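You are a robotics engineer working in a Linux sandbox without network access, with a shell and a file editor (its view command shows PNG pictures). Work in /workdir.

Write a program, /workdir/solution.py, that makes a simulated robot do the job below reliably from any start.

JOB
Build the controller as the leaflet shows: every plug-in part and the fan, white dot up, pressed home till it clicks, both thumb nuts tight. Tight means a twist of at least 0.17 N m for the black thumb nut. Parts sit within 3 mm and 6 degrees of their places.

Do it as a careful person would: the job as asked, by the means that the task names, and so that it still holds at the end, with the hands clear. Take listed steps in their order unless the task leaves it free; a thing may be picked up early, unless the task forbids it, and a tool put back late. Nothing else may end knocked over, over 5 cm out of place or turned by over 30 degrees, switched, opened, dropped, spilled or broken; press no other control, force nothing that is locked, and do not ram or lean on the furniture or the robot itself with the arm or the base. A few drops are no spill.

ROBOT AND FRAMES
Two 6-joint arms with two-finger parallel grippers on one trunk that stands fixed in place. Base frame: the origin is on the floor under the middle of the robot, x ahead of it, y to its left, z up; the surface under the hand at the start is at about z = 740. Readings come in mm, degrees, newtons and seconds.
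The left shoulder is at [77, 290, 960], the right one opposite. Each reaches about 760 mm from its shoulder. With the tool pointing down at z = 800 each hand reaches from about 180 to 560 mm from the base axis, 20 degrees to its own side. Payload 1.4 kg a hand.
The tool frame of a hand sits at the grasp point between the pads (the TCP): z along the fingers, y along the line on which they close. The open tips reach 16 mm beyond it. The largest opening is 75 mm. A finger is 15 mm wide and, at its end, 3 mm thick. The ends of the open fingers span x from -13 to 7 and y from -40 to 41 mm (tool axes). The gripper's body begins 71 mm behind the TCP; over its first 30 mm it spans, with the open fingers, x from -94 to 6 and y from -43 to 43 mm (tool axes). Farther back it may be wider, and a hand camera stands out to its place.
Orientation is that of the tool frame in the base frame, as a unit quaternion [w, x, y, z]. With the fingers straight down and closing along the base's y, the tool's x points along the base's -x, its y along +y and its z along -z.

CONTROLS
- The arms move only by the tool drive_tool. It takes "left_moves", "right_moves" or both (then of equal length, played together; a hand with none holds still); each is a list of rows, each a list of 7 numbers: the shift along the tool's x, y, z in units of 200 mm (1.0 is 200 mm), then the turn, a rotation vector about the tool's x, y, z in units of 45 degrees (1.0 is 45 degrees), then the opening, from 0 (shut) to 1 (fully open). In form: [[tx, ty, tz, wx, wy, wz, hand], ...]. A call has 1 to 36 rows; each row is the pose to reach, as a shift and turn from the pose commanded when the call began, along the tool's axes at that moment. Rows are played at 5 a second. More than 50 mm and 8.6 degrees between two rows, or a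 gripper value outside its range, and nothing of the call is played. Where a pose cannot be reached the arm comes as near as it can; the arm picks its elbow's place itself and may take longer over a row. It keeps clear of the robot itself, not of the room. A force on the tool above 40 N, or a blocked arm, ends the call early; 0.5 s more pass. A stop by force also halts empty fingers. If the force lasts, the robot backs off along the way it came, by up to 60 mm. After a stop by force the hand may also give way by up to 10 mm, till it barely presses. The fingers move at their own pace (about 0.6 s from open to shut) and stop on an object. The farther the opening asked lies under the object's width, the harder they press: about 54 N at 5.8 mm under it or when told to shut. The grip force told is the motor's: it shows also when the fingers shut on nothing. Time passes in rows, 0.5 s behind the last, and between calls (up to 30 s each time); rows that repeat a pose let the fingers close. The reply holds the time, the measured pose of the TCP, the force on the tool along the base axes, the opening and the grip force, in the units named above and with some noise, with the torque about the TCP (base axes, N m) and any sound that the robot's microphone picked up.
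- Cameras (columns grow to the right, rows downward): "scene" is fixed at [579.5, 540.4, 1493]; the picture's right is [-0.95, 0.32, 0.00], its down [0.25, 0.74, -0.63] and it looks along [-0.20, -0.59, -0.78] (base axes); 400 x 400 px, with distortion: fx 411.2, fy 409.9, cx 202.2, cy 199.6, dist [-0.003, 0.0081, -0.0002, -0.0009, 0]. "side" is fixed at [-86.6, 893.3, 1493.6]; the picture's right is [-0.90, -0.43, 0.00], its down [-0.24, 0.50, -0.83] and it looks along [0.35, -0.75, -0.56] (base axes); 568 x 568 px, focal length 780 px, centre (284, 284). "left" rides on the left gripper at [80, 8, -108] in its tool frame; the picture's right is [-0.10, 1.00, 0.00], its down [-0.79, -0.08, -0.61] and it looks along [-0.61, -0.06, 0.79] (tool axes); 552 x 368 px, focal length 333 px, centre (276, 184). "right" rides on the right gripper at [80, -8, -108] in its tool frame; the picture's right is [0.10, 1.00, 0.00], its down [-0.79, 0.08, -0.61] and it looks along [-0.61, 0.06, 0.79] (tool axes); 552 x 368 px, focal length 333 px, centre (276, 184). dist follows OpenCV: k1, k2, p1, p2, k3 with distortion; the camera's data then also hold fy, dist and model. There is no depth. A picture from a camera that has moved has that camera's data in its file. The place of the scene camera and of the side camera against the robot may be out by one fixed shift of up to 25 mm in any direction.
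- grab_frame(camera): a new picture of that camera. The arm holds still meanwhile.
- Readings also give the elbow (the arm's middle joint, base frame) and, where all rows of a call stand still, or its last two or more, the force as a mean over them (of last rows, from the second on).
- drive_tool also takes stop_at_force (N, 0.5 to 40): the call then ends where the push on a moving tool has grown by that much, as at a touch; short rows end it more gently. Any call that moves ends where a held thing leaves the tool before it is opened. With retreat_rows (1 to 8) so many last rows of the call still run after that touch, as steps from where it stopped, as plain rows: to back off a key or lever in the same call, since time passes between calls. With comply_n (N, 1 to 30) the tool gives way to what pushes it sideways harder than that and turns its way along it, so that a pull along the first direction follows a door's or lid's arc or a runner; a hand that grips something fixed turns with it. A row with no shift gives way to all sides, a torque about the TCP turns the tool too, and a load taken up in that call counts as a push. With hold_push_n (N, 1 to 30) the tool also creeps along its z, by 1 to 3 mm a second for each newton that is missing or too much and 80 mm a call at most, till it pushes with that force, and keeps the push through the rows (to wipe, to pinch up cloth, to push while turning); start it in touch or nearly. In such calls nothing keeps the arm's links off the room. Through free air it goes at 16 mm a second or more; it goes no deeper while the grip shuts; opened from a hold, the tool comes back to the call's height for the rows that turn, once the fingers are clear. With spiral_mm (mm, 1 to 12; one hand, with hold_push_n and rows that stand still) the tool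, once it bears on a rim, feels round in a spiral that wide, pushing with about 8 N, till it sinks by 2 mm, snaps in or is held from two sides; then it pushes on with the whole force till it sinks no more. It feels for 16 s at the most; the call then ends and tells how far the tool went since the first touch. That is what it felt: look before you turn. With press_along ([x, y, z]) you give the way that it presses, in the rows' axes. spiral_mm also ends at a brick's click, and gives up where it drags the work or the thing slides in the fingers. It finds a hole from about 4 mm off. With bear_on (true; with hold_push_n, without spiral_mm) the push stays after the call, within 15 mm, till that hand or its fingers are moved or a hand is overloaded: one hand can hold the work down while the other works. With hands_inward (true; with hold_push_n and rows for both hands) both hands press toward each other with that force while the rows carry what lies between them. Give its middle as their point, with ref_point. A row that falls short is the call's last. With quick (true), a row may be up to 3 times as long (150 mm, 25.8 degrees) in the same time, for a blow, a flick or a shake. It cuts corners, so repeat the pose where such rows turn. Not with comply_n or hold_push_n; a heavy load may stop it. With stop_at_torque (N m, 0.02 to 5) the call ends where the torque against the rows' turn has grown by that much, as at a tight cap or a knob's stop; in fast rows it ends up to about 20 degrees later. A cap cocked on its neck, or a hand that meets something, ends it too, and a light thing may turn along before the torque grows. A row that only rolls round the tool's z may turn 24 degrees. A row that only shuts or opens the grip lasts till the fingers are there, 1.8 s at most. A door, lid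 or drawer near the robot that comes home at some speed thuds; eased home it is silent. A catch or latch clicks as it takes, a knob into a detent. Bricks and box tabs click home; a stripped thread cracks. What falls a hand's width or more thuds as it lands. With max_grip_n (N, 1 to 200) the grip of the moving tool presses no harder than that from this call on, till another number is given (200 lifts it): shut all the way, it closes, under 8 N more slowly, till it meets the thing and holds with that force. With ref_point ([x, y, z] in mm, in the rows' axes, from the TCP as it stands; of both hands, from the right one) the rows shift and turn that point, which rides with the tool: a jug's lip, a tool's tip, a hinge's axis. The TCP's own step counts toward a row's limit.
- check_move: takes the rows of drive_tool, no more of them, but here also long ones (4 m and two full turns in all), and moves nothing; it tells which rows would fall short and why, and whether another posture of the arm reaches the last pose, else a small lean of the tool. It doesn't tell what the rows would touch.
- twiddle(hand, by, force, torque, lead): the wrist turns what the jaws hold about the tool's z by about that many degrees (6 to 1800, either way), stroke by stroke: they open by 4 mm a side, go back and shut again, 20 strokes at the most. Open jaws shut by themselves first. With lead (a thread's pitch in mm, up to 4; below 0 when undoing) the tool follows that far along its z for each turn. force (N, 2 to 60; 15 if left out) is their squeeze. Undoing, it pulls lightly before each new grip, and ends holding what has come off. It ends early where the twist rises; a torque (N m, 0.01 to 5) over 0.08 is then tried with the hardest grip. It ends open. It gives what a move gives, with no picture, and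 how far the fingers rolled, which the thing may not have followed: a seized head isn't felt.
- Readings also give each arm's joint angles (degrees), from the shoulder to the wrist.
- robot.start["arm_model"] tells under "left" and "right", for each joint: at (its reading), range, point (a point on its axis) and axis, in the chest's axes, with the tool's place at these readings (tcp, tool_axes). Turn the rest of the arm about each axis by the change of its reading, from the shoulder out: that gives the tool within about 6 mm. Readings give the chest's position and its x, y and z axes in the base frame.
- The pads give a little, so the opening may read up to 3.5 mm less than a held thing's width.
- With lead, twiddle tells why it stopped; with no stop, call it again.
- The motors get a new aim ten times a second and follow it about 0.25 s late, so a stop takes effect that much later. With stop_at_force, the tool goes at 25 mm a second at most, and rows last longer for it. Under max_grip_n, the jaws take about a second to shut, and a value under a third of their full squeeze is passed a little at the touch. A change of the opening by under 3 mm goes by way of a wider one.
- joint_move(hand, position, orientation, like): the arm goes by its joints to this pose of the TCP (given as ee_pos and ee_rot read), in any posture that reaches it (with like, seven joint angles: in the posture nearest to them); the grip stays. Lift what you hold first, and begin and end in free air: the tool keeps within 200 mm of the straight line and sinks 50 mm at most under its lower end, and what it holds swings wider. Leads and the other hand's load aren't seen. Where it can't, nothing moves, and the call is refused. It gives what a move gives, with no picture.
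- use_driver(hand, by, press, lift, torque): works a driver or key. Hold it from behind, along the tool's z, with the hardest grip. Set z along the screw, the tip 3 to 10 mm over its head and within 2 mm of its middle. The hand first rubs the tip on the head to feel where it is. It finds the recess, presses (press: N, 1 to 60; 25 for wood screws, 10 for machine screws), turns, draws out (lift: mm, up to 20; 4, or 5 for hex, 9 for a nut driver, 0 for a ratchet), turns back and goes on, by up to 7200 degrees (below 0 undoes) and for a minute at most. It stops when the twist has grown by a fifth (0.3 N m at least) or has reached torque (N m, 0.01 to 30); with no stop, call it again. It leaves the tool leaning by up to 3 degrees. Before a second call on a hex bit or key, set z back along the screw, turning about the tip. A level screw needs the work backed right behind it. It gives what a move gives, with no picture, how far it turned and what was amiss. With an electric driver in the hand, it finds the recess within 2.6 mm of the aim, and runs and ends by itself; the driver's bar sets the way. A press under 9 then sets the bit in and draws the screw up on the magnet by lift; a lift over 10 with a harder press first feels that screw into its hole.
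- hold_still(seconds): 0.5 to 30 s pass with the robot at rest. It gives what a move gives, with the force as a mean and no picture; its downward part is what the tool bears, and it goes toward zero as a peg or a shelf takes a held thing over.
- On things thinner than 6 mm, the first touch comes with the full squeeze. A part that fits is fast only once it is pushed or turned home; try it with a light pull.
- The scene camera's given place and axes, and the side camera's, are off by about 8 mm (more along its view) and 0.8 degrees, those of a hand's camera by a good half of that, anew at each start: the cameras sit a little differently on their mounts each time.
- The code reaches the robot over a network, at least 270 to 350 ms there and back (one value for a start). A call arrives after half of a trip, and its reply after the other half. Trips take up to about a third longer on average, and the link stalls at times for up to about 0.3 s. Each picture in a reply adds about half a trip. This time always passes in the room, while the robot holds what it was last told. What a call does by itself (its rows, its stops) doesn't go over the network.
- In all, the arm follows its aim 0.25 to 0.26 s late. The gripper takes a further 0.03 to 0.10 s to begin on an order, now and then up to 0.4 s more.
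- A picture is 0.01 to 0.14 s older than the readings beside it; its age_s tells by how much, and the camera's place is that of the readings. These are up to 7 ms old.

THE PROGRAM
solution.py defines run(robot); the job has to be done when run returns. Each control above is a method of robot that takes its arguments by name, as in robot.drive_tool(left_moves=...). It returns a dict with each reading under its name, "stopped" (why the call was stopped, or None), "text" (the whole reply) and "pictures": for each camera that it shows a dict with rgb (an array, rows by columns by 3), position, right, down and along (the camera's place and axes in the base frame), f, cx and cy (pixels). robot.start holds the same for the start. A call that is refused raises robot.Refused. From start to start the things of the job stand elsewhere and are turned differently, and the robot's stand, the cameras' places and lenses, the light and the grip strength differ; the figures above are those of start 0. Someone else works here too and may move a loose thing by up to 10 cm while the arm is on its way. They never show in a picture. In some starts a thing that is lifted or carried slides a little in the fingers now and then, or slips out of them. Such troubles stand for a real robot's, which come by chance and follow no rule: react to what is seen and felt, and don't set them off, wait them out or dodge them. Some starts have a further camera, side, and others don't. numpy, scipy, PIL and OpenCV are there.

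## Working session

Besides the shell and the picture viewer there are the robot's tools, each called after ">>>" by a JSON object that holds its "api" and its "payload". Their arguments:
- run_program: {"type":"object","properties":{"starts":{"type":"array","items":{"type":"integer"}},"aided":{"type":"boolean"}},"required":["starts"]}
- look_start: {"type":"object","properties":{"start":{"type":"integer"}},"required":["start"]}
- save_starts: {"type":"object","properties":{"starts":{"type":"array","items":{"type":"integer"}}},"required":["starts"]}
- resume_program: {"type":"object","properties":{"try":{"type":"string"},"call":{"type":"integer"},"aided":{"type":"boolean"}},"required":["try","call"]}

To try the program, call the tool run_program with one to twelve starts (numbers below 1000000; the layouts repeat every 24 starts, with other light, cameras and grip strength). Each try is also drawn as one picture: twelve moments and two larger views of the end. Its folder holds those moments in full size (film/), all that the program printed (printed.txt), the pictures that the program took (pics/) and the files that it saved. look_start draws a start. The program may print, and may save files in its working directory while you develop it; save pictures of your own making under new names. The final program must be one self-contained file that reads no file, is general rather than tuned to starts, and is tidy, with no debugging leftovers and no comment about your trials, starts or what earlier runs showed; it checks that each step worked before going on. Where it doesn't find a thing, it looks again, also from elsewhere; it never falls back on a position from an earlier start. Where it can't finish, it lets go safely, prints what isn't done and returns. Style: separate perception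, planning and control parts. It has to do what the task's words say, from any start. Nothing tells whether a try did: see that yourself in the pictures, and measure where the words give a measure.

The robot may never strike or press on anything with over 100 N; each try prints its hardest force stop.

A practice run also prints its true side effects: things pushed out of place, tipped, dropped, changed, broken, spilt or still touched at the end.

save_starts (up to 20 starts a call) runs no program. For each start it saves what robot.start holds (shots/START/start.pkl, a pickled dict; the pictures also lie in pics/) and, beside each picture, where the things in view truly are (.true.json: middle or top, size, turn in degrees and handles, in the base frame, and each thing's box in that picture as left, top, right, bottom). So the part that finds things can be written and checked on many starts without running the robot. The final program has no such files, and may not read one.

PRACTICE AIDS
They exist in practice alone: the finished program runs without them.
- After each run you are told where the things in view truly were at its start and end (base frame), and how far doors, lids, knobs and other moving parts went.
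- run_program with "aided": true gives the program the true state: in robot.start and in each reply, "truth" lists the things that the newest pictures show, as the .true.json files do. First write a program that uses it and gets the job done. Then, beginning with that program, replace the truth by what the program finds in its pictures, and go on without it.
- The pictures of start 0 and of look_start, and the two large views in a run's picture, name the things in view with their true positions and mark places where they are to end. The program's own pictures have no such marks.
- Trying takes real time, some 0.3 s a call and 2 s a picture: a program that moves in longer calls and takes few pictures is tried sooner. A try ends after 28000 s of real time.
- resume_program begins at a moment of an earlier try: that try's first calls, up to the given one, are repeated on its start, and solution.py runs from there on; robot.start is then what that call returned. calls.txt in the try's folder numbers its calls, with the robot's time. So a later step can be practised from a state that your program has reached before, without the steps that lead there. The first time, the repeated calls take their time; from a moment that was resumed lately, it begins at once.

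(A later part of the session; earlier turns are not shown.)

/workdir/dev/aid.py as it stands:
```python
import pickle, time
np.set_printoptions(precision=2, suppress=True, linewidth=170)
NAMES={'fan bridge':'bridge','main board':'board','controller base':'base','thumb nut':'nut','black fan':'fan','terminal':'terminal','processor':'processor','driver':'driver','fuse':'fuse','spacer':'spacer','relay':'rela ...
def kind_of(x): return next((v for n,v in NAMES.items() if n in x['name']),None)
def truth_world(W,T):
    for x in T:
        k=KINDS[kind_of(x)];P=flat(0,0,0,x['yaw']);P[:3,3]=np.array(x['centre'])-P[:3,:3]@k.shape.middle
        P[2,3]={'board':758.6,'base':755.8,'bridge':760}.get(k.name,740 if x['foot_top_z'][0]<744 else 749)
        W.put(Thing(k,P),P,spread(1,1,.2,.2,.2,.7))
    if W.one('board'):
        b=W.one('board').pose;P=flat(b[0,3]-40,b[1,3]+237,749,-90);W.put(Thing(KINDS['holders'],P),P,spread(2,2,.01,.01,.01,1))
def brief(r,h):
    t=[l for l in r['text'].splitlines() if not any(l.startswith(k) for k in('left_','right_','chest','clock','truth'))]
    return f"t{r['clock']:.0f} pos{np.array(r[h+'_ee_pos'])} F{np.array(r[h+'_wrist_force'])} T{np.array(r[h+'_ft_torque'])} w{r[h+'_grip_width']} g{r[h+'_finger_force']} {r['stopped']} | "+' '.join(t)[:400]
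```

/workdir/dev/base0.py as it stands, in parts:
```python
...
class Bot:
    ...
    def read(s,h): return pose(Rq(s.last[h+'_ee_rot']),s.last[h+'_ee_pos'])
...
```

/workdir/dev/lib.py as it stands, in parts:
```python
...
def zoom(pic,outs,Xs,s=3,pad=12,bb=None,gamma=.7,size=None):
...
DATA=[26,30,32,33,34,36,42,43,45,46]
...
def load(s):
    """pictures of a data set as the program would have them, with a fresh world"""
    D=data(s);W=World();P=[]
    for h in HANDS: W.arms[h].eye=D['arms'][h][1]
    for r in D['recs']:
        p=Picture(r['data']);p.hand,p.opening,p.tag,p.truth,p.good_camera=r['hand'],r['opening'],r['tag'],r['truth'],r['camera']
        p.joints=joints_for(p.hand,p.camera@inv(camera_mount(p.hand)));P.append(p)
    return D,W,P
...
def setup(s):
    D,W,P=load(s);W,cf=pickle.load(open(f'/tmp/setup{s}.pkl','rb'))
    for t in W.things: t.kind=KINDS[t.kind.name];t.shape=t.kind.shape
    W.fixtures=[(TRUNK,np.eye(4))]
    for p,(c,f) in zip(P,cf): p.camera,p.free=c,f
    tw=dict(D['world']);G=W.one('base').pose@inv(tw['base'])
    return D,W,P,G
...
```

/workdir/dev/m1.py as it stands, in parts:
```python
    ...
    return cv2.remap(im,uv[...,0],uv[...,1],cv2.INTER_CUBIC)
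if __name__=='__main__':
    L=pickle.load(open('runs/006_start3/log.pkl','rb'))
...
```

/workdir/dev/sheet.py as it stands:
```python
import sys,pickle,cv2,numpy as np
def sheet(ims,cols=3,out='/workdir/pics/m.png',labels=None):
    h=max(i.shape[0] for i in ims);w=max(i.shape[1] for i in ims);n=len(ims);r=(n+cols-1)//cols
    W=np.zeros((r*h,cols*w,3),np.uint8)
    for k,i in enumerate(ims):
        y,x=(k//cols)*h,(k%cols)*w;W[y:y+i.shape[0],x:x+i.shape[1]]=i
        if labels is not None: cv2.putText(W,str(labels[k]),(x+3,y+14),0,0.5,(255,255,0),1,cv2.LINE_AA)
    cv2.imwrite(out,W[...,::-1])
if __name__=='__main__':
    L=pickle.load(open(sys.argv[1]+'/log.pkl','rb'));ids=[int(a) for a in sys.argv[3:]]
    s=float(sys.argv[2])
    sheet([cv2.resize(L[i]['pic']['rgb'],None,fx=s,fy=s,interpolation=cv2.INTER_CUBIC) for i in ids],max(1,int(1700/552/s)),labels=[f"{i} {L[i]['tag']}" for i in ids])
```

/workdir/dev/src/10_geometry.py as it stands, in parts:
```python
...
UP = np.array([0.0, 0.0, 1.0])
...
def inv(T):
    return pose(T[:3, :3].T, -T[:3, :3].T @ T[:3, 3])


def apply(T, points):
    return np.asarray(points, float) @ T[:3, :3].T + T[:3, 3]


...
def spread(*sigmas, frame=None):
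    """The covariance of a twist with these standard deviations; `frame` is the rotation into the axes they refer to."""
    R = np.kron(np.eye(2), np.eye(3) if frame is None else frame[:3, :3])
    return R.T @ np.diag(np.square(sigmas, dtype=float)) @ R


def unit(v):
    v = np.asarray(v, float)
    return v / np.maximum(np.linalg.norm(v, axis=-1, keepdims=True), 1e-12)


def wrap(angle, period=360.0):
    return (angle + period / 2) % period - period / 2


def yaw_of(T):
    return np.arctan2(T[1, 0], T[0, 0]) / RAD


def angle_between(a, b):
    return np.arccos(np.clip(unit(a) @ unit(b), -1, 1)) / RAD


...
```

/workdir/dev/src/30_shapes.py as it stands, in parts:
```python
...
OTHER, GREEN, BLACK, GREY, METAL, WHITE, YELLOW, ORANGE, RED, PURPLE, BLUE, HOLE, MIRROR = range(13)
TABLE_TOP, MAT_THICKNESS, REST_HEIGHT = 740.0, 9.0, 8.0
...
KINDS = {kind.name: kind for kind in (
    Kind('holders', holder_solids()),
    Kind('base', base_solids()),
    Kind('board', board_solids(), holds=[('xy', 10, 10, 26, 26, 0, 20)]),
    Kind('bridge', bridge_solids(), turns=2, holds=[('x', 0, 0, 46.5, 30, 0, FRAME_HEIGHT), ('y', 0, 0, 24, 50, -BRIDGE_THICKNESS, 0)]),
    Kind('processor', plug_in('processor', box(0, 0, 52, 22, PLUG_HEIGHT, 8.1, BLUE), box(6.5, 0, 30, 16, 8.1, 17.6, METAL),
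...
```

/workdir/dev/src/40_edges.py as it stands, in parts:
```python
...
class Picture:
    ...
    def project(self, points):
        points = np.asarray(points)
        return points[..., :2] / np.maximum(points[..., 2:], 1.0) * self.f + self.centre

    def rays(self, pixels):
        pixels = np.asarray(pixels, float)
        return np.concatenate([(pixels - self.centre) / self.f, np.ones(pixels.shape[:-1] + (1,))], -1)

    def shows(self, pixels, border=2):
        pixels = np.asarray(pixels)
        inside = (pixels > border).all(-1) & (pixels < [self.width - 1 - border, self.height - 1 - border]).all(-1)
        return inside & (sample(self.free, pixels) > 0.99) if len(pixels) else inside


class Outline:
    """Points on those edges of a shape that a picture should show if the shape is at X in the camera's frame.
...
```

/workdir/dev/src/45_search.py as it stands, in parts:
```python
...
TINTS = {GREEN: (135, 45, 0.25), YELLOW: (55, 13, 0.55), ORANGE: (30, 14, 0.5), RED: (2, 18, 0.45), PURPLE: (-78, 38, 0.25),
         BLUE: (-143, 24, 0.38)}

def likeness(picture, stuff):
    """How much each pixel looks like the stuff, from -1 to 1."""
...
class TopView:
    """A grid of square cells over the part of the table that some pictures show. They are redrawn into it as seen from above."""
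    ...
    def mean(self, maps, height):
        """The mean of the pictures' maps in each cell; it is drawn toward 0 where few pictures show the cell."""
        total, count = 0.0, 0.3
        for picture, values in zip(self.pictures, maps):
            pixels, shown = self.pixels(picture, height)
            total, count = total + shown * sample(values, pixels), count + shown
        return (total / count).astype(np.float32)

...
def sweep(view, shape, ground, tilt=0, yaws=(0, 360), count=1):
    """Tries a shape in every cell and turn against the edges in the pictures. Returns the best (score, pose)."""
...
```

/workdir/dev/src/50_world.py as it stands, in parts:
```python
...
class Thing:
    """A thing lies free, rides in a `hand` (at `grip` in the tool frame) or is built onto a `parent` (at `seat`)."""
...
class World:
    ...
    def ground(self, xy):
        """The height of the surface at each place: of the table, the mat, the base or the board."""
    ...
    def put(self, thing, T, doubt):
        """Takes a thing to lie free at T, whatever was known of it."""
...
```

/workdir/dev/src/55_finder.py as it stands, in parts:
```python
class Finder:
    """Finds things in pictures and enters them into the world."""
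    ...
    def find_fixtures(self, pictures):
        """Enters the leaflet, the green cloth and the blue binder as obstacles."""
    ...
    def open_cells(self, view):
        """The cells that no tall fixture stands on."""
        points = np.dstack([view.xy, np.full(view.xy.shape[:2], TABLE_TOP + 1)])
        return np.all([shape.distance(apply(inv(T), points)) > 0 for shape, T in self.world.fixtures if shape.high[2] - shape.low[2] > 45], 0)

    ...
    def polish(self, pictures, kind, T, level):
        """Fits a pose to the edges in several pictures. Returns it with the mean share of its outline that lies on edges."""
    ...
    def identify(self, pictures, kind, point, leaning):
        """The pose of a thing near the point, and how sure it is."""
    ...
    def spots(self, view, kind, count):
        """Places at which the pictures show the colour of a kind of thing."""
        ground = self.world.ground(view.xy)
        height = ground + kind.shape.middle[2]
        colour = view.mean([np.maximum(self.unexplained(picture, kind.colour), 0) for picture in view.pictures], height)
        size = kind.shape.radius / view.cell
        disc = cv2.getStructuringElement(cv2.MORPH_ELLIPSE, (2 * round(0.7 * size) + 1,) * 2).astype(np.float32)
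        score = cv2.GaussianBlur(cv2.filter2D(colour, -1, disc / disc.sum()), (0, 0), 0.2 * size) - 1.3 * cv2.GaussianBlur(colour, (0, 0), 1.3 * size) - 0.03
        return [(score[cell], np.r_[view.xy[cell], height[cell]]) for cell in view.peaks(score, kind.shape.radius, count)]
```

View /workdir/pics/m.png

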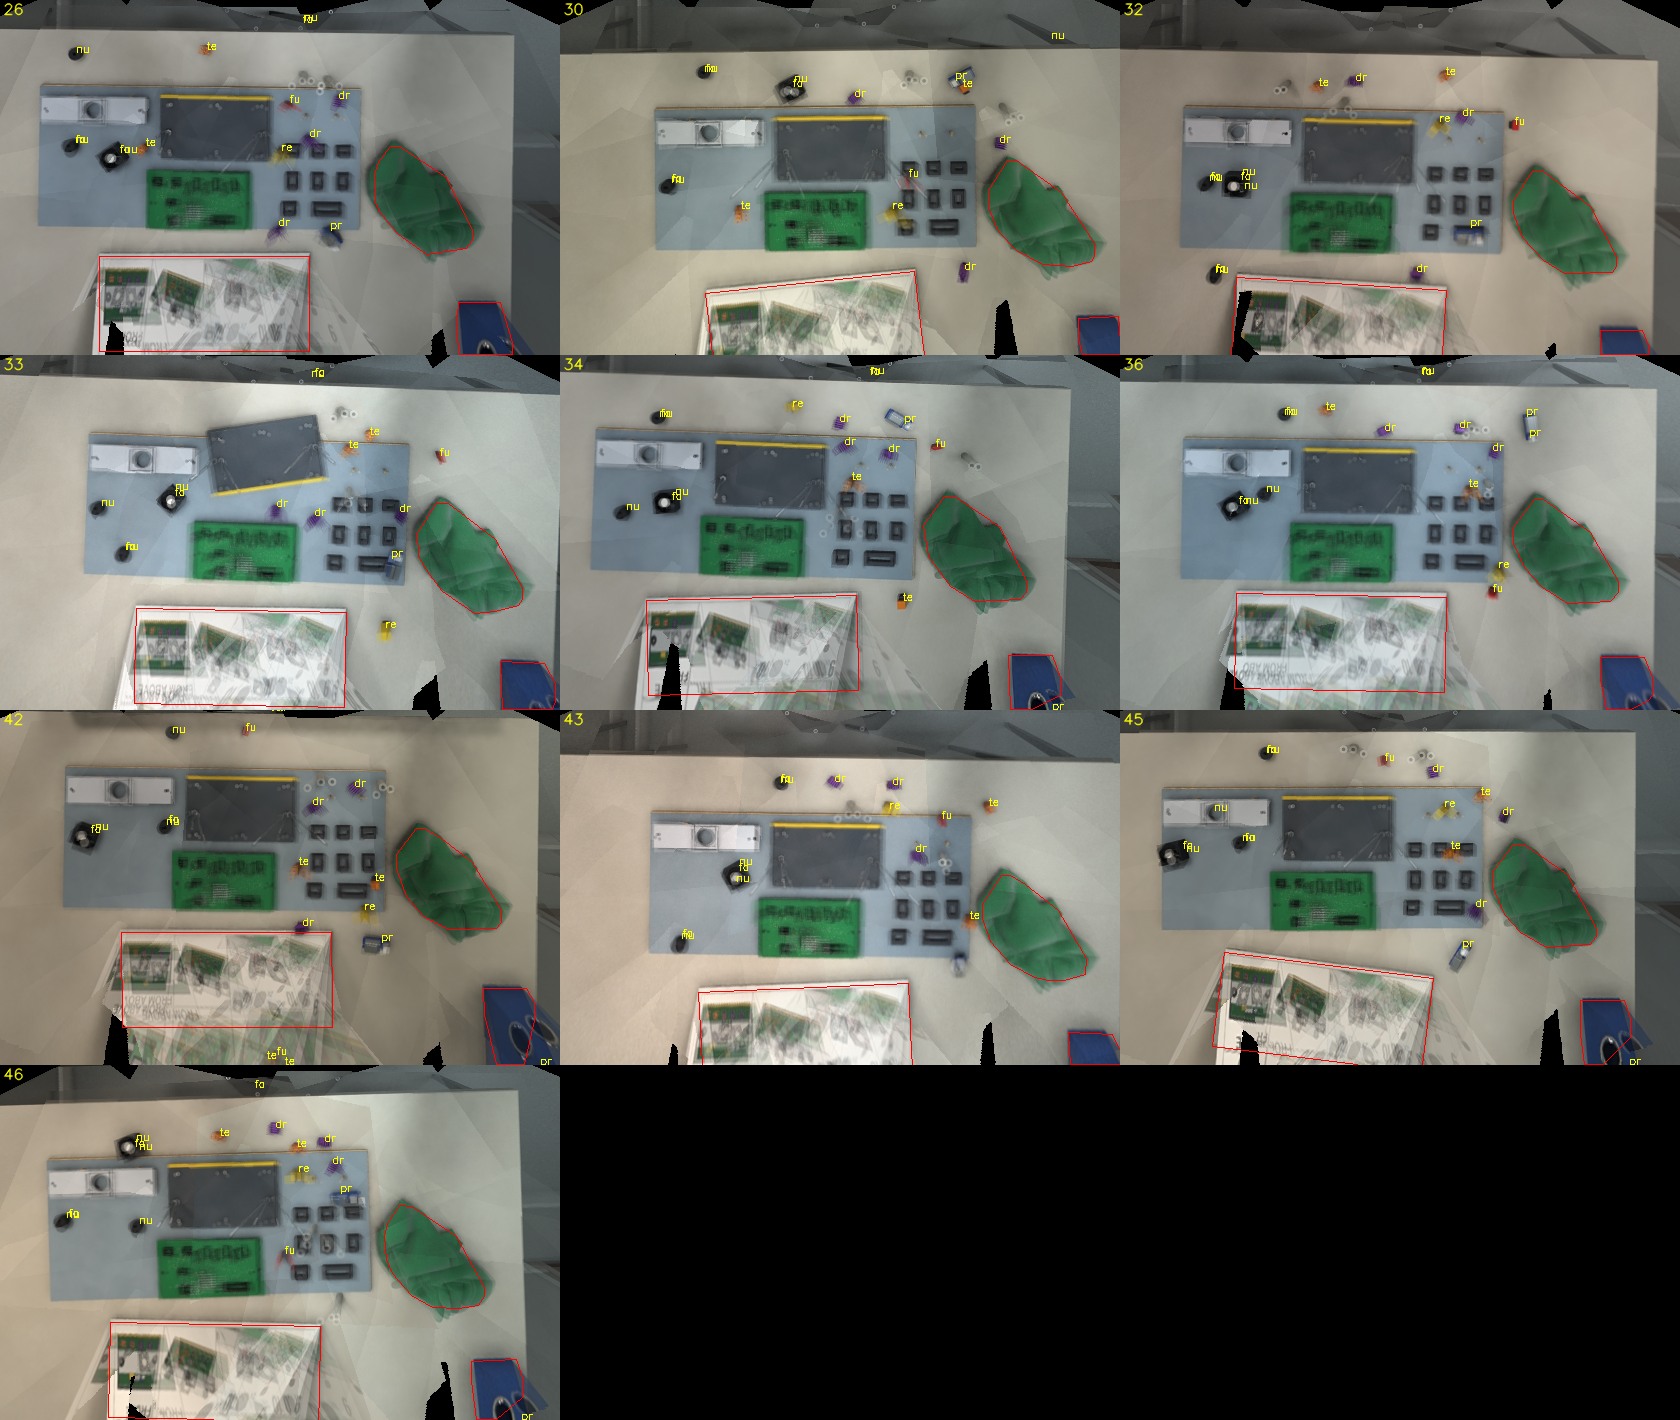

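```bash
cd /workdir/dev; python3 - <<'E'
p='/workdir/dev/src/45_search.py';s=open(p).read()
s=s.replace("BLUE: (-143, 24, 0.38)","BLUE: (-143, 24, 0.33)")
open(p,'w').write(s)
p='/workdir/dev/src/55_finder.py';s=open(p).read()
s=s.replace("(0, 0), 1.3 * size) - 0.03","(0, 0), 1.3 * size) - 0.01")
s=s.replace('''        """The cells that no tall fixture stands on."""
        points = np.dstack([view.xy, np.full(view.xy.shape[:2], TABLE_TOP + 1)])
        return np.all([shape''','''        """The cells that no tall fixture stands on."""
        points = np.dstack([view.xy, np.full(view.xy.shape[:2], TABLE_TOP + 1)])
        return np.all([shape''')
open(p,'w').write(s)
E
cat > d5.py <<'E'
from lib import *
def err(D,G,k,T,truth=None):
    m=apply(inv(G)@T,k.shape.middle);x=min([x for x in truth or D['start']['truth'] if kind_of(x)==k.name],key=lambda x:np.linalg.norm(m-x['centre']))
    per=360/len(k.symmetries);tl=angle_between(T[:3,2],UP)
    return np.linalg.norm((m-x['centre'])[:2]),(m-x['centre'])[2],0 if k.round else wrap(yaw_of(inv(G)@T)-x['yaw'],per),tl,x['tilt']
def fmt(e): return '(%.0f %.0f y%.0f t%.0f/%.0f)'%e
if __name__=='__main__':
  for s in [int(a) for a in sys.argv[1:]] or DATA:
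    D,W,P,G=setup(s);F=Finder(W);F.find_fixtures(P[:12]);t=time.time()
    V=TopView(P[:12],2.5);V.allowed=F.open_cells(V)&(V.xy[...,0]<790)
    for n in 'fan nut processor driver fuse relay terminal'.split():
        k=KINDS[n];res=[]
        for sc,q in F.spots(V,k,k.count+1):
            f=F.identify(P[:12],k,q,False)
            if f: res.append(f)
        res.sort(key=lambda f:-f[0][0])
        for j,f in enumerate(res):
            e=err(D,G,k,f[0][1]);bad=e[0]>3 or abs(e[1])>2.5 or abs(e[3]-e[4])>10 or (abs(e[2])>6 and e[4]<10)
            if j<k.count: W.put(Thing(k,f[0][1]),f[0][1],spread(2,2,2,2,2,4))
            if bad or len(sys.argv)>1: print(s,n,'EXTRA' if j>=k.count else '',' '.join(f'{x[2]:.2f}+{x[3]:.2f}{fmt(err(D,G,k,x[1]))}' for x in f[:1 if j>=k.count else 3]))
        if len(res)<k.count: print(s,n,'MISSING')
    print(s,'time',time.time()-t);t=time.time()
    k=KINDS['spacer'];V=TopView(P[:12],1.5);V.allowed=F.open_cells(V)&(V.xy[...,0]<790);g=W.ground(V.xy)
    for tilt,yw in((0,(0,1)),(90,(0,180))):
        print('   spacer',tilt,' '.join(f'{sc:.2f}+{F.polish(sorted(P[:12],key=lambda p:-p.shows(p.project(apply(inv(p.camera)@T,k.shape.points))).mean())[:3],k,T,True)[1]:.2f}:{err(D,G,k,T)[0]:.0f}' for sc,T in sweep(V,k.shape,g,tilt,yw,4)),round(time.time()-t,1))
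E
cd ..; python3 dev/d5.py 32; python3 dev/d5.py
```

```text
32 fan  0.90+0.88(2 -3 y0 t1/0) 0.73+0.81(1 -2 y-0 t180/0) 0.66+0.38(1 -0 y37 t0/0)
32 nut  1.04+0.96(1 1 y0 t0/0) 1.03+0.80(2 1 y0 t180/0) 1.03+0.74(5 5 y0 t98/0)
32 nut  0.86+0.96(2 1 y0 t0/0) 0.81+0.83(3 6 y0 t180/0) 0.81+0.66(5 4 y0 t84/0)
32 nut EXTRA 0.11+0.22(815 -4 y0 t90/0)
32 processor  0.32+0.86(1 0 y-0 t0/0) 0.11+0.59(12 -0 y180 t0/0)
32 driver  0.57+0.74(1 -1 y-1 t0/0) 0.43+0.44(1 3 y-10 t85/0) 0.44+0.42(4 -1 y-14 t85/0)
32 driver  0.58+0.68(1 -0 y1 t0/0) 0.52+0.55(3 0 y67 t92/0) 0.50+0.30(2 -0 y-34 t0/0)
32 driver  0.39+0.63(3 -1 y3 t180/180) 0.35+0.38(3 -0 y-21 t180/180) 0.32+0.37(3 0 y46 t180/180)
32 fuse  0.61+0.65(2 0 y2 t95/90) 0.49+0.47(3 7 y-85 t84/90) 0.53+0.40(7 7 y-15 t0/90)
32 relay  0.58+0.77(1 -1 y1 t0/0) 0.51+0.69(5 -0 y-36 t84/0) 0.51+0.51(1 -0 y-89 t0/0)
32 terminal  0.56+0.78(1 -1 y-1 t0/0) 0.47+0.44(1 1 y74 t0/0) 0.45+0.39(2 -0 y35 t0/0)
32 terminal  0.52+0.76(1 -1 y-0 t0/0) 0.46+0.49(2 -0 y87 t0/0) 0.43+0.37(1 0 y-42 t0/0)
32 time 6.6351318359375
   spacer 0 0.57+0.46:1 0.51+0.53:1 0.19+0.49:116 0.15+0.13:73 1.3
   spacer 90 0.31+0.61:109 0.29+0.57:36 0.29+0.11:290 0.29+0.43:370 3.1
26 fan  0.85+0.89(2 -3 y-0 t1/0) 0.67+0.85(2 -2 y0 t179/0) 0.65+0.58(7 10 y12 t101/0)
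26 fan EXTRA 0.66+0.32(440 -8 y-36 t180/0)
26 nut EXTRA 1.30+0.09(461 1 y0 t0/0)
26 processor  0.10+0.42(3 1 y14 t0/20) 0.05+0.36(2 1 y-167 t0/20)
26 time 9.128925800323486
   spacer 0 0.61+0.47:0 0.61+0.47:1 0.19+0.29:390 0.07+0.07:274 2.0
   spacer 90 0.31+0.24:337 0.28+0.09:620 0.24+0.06:383 0.23+0.16:318 4.7
30 nut EXTRA 0.08+0.22(687 5 y0 t85/0)
30 processor MISSING
30 terminal  0.47+0.57(6 4 y7 t0/90) 0.42+0.33(4 5 y-24 t0/90) 0.40+0.31(4 5 y50 t0/90)
30 time 3.618945598602295
   spacer 0 0.49+0.52:1 0.38+0.43:2 0.10+0.17:314 0.08+0.21:244 1.6
   spacer 90 0.35+0.50:424 0.34+0.58:145 0.33+0.64:161 0.33+0.55:431 3.4
32 fan  0.90+0.88(2 -3 y0 t1/0) 0.73+0.81(1 -2 y-0 t180/0) 0.66+0.38(1 -0 y37 t0/0)
32 nut EXTRA 0.11+0.22(815 -4 y0 t90/0)
32 time 6.481435537338257
   spacer 0 0.57+0.46:1 0.51+0.53:1 0.19+0.49:116 0.15+0.13:73 1.5
   spacer 90 0.31+0.61:109 0.29+0.57:36 0.29+0.11:290 0.29+0.43:370 3.2
33 fan EXTRA 0.81+0.24(371 -10 y42 t180/0)
33 nut EXTRA 1.36+0.12(500 -10 y0 t0/0)
33 time 6.8191938400268555
   spacer 0 0.54+0.35:1 0.41+0.47:1 0.17+0.21:223 0.16+0.04:344 1.0
   spacer 90 0.27+0.07:232 0.27+0.21:143 0.23+0.32:149 0.23+0.00:167 2.5
34 fan  0.90+0.89(2 -4 y-0 t1/0) 0.70+0.81(2 -3 y-0 t180/0) 0.67+0.39(0 -0 y-26 t0/0)
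34 fan EXTRA 0.84+0.34(472 -11 y-7 t180/0)
34 nut  0.70+0.78(3 1 y0 t180/0) 0.69+0.73(0 4 y0 t84/0) 0.69+0.70(4 4 y0 t96/0)
34 nut EXTRA 1.36+0.10(437 0 y0 t0/0)
34 terminal  0.43+0.79(3 -1 y-4 t94/90) 0.31+0.53(4 -0 y64 t94/90) 0.20+0.41(4 -1 y32 t91/90)
34 time 6.1948065757751465
   spacer 0 0.57+0.51:2 0.35+0.40:1 0.20+0.14:330 0.12+0.18:241 1.7
   spacer 90 0.32+0.41:480 0.31+0.29:463 0.31+0.25:471 0.29+0.36:183 3.5
36 fan  0.61+0.85(1 -3 y0 t1/0) 0.48+0.81(1 -1 y0 t179/0) 0.42+0.35(1 -0 y-43 t0/0)
36 fan EXTRA 0.87+0.30(446 -9 y-33 t180/0)
36 nut EXTRA 1.24+0.03(282 -0 y0 t0/0)
36 fuse  0.51+0.68(1 -0 y-7 t0/0) 0.44+0.66(1 -1 y12 t0/0) 0.34+0.54(4 2 y-1 t86/0)
36 time 5.413803577423096
   spacer 0 0.55+0.42:1 0.54+0.43:1 0.20+0.16:478 0.11+0.52:429 1.7
   spacer 90 0.35+0.30:197 0.27+0.67:157 0.24+0.66:178 0.23+0.39:278 4.3
42 fan  0.85+0.84(2 -3 y-0 t1/0) 0.68+0.78(1 -2 y-0 t180/0) 0.68+0.39(0 -1 y-42 t0/0)
42 nut EXTRA 0.46+0.75(201 5 y0 t86/0)
42 processor MISSING
42 relay  0.70+0.78(4 -2 y-2 t0/0) 0.64+0.66(8 -1 y36 t84/0) 0.58+0.46(5 -0 y-88 t0/0)
42 terminal  0.60+0.88(4 -1 y-0 t93/90) 0.46+0.68(4 1 y0 t0/90) 0.49+0.51(0 2 y-69 t95/90)
42 time 5.757758617401123
   spacer 0 0.57+0.69:2 0.55+0.69:1 0.12+0.16:451 0.08+0.20:446 1.0
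   spacer 90 0.26+0.30:303 0.25+0.42:275 0.23+0.90:396 0.23+0.00:313 2.9
43 fan  0.88+0.89(1 -3 y0 t1/0) 0.69+0.83(1 -2 y0 t180/0) 0.65+0.40(1 -0 y-38 t0/0)
43 nut EXTRA 0.06+0.47(179 14 y0 t90/0)
43 processor MISSING
43 time 4.752638339996338
   spacer 0 0.60+0.62:0 0.54+0.44:2 0.12+0.23:255 0.07+0.27:184 1.1
   spacer 90 0.32+0.07:264 0.25+0.61:30 0.25+0.47:332 0.24+0.11:286 2.5
45 fan  0.70+0.87(2 -3 y0 t0/0) 0.60+0.89(2 -2 y-0 t179/0) 0.53+0.38(1 -2 y37 t0/0)
45 nut EXTRA 0.21+0.44(84 5 y0 t90/0)
45 processor MISSING
45 terminal  0.59+0.49(4 2 y-76 t0/46) 0.57+0.47(4 -1 y-37 t0/46) 0.56+0.42(4 0 y16 t0/46)
45 time 3.006877899169922
   spacer 0 0.61+0.52:1 0.46+0.56:2 0.10+0.09:382 0.08+0.13:365 0.6
   spacer 90 0.29+0.62:344 0.24+0.75:288 0.23+0.60:95 0.23+0.24:360 1.6
46 fan  0.93+0.55(2 -3 y-7 t1/13) 0.78+0.57(3 -3 y-9 t180/13) 0.76+0.40(2 -3 y35 t0/13)
46 fan EXTRA 0.78+0.27(262 -4 y-20 t180/13)
46 nut EXTRA 0.65+0.42(265 -3 y0 t89/0)
46 time 4.422800064086914
   spacer 0 0.55+0.53:0 0.43+0.38:0 0.12+0.16:390 0.08+-0.00:389 1.1
   spacer 90 0.24+0.48:433 0.23+0.43:204 0.22+0.47:167 0.21+0.64:339 2.6
```

```bash
cd /workdir; rm -f pics/m.png; cat > dev/d0.py <<'E'
from lib import *
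ims=[]
for s in (30,42,43,45,26,34,36):
    D,W,P,G=setup(s);q=apply(G,[x for x in D['start']['truth'] if kind_of(x)=='processor'][0]['centre']);row=[]
    for p in P[:12]:
        c=apply(inv(p.camera),q);u=p.project(c)
        if p.shows(u[None])[0] and len(row)<10:
            r=38*p.f/c[2];M=np.array([[2*r/150,0,u[0]-r],[0,2*r/150,u[1]-r]]);w=lambda im:cv2.warpAffine(im,M,(150,150),flags=cv2.INTER_CUBIC|cv2.WARP_INVERSE_MAP)
            row+=[w(p.rgb).clip(0,255).astype(np.uint8),cv2.cvtColor(w(likeness(p,BLUE)*127+128).clip(0,255).astype(np.uint8),cv2.COLOR_GRAY2RGB)]
    ims+=row+[np.zeros((150,150,3),np.uint8)]*(10-len(row))
sheet(ims,10)
E
python3 dev/d0.py
```

```text
(no output)
```

View /workdir/pics/m.png

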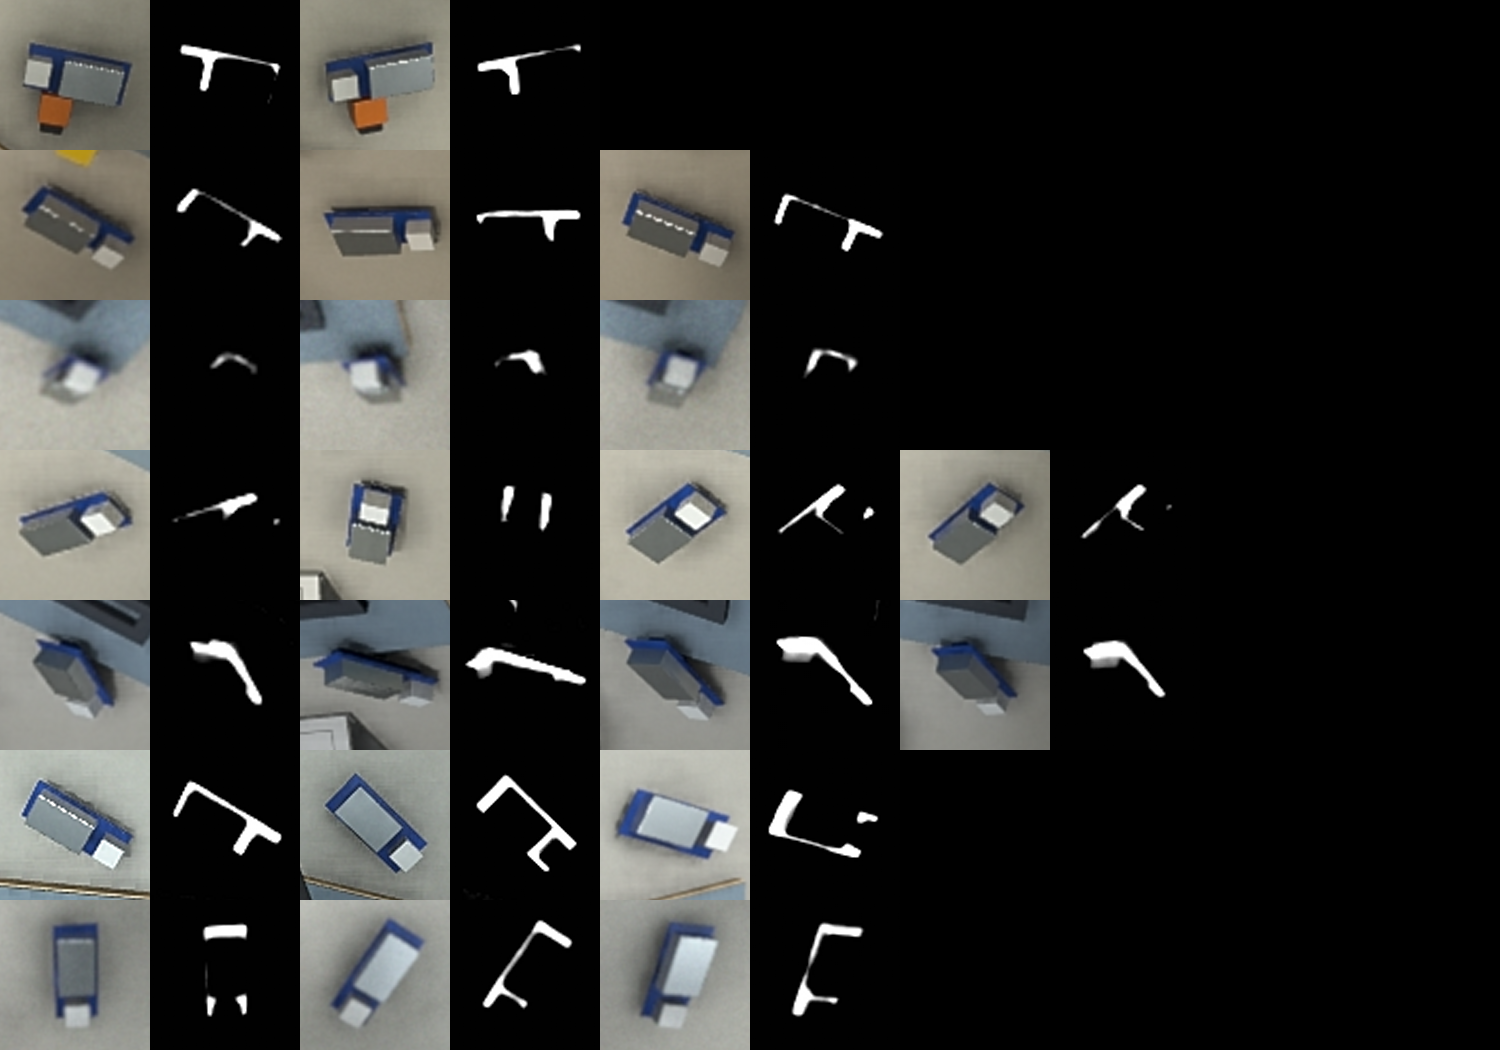

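```bash
cd /workdir; cat > dev/d0.py <<'E'
from lib import *
for s in DATA:
    D,W,P=load(s);F=dict(D['world'])['fan'];A=0;b=0;n=0;dia=[]
    for p in P:
        C=p.good_camera;c=apply(inv(C)@F,[0,0,20]);u=p.project(c)
        if c[2]<0 or not(20<u[0]<530 and 20<u[1]<140): continue
        g=p.smooth.mean(2);x,y=u.round().astype(int);th=(g[y,x]+30)/2;nn,lab=cv2.connectedComponents((g>th).astype(np.uint8));m=lab==lab[y,x]
        ys,xs=np.nonzero(m)
        if not 60<len(xs)<1500: continue
        d=unit(C[:3,:3]@p.rays([xs.mean(),ys.mean()]));M=np.eye(3)-np.outer(d,d);A=A+M;b=b+M@C[:3,3];n+=1;dia.append(2*np.sqrt(np.linalg.eigvalsh(np.cov(xs,ys))[1])*2*np.linalg.norm(c)/p.f*(c[2]/np.linalg.norm(c))**1.5)
    print(s,n,apply(inv(F),np.linalg.solve(A,b)),F[2,3],np.array(dia))
ims=[]
for s in (42,45,26):
    D,W,P=load(s);F=dict(D['world'])['fan']
    for p in P[12:]:
        if p.tag[0]=='fan':
            X=inv(p.good_camera)@F;o=Outline(p,KINDS['fan'].shape,X,spacing=4);ims.append(zoom(p,[o],[X],size=(500,500),gamma=.5))
sheet(ims,3)
E
rm -f pics/m.png; python3 dev/d0.py
```

```text
26 4 [-0.14 -0.01 19.33] 748.580601178399 [17.07 17.76 16.65 16.41]
30 3 [-0.23 -0.12 19.32] 739.6500473222752 [17.01 16.51 16.21]
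32 4 [-0.    0.19 18.95] 748.7257398385649 [16.66 17.3  16.26 16.12]
33 3 [ 0.12 -0.21 18.99] 748.5500343898726 [16.92 16.56 16.3 ]
34 4 [ 0.02 -0.45 19.07] 748.549990093838 [17.46 18.22 16.59 16.59]
36 2 [ 0.48  0.01 20.17] 748.9213236214265 [17.46 18.07]
42 4 [ 0.15 -0.14 19.25] 748.6944283195177 [18.14 18.76 16.74 16.35]
43 4 [ 0.25 -0.35 19.15] 748.6652908460464 [16.89 16.67 16.47 16.28]
45 3 [ 0.19 -0.07 19.27] 748.7125468700996 [17.83 16.49 16.24]
46 4 [ 2.12  0.24 22.94] 740.0976996302068 [17.67 18.08 17.62 17.24]
```

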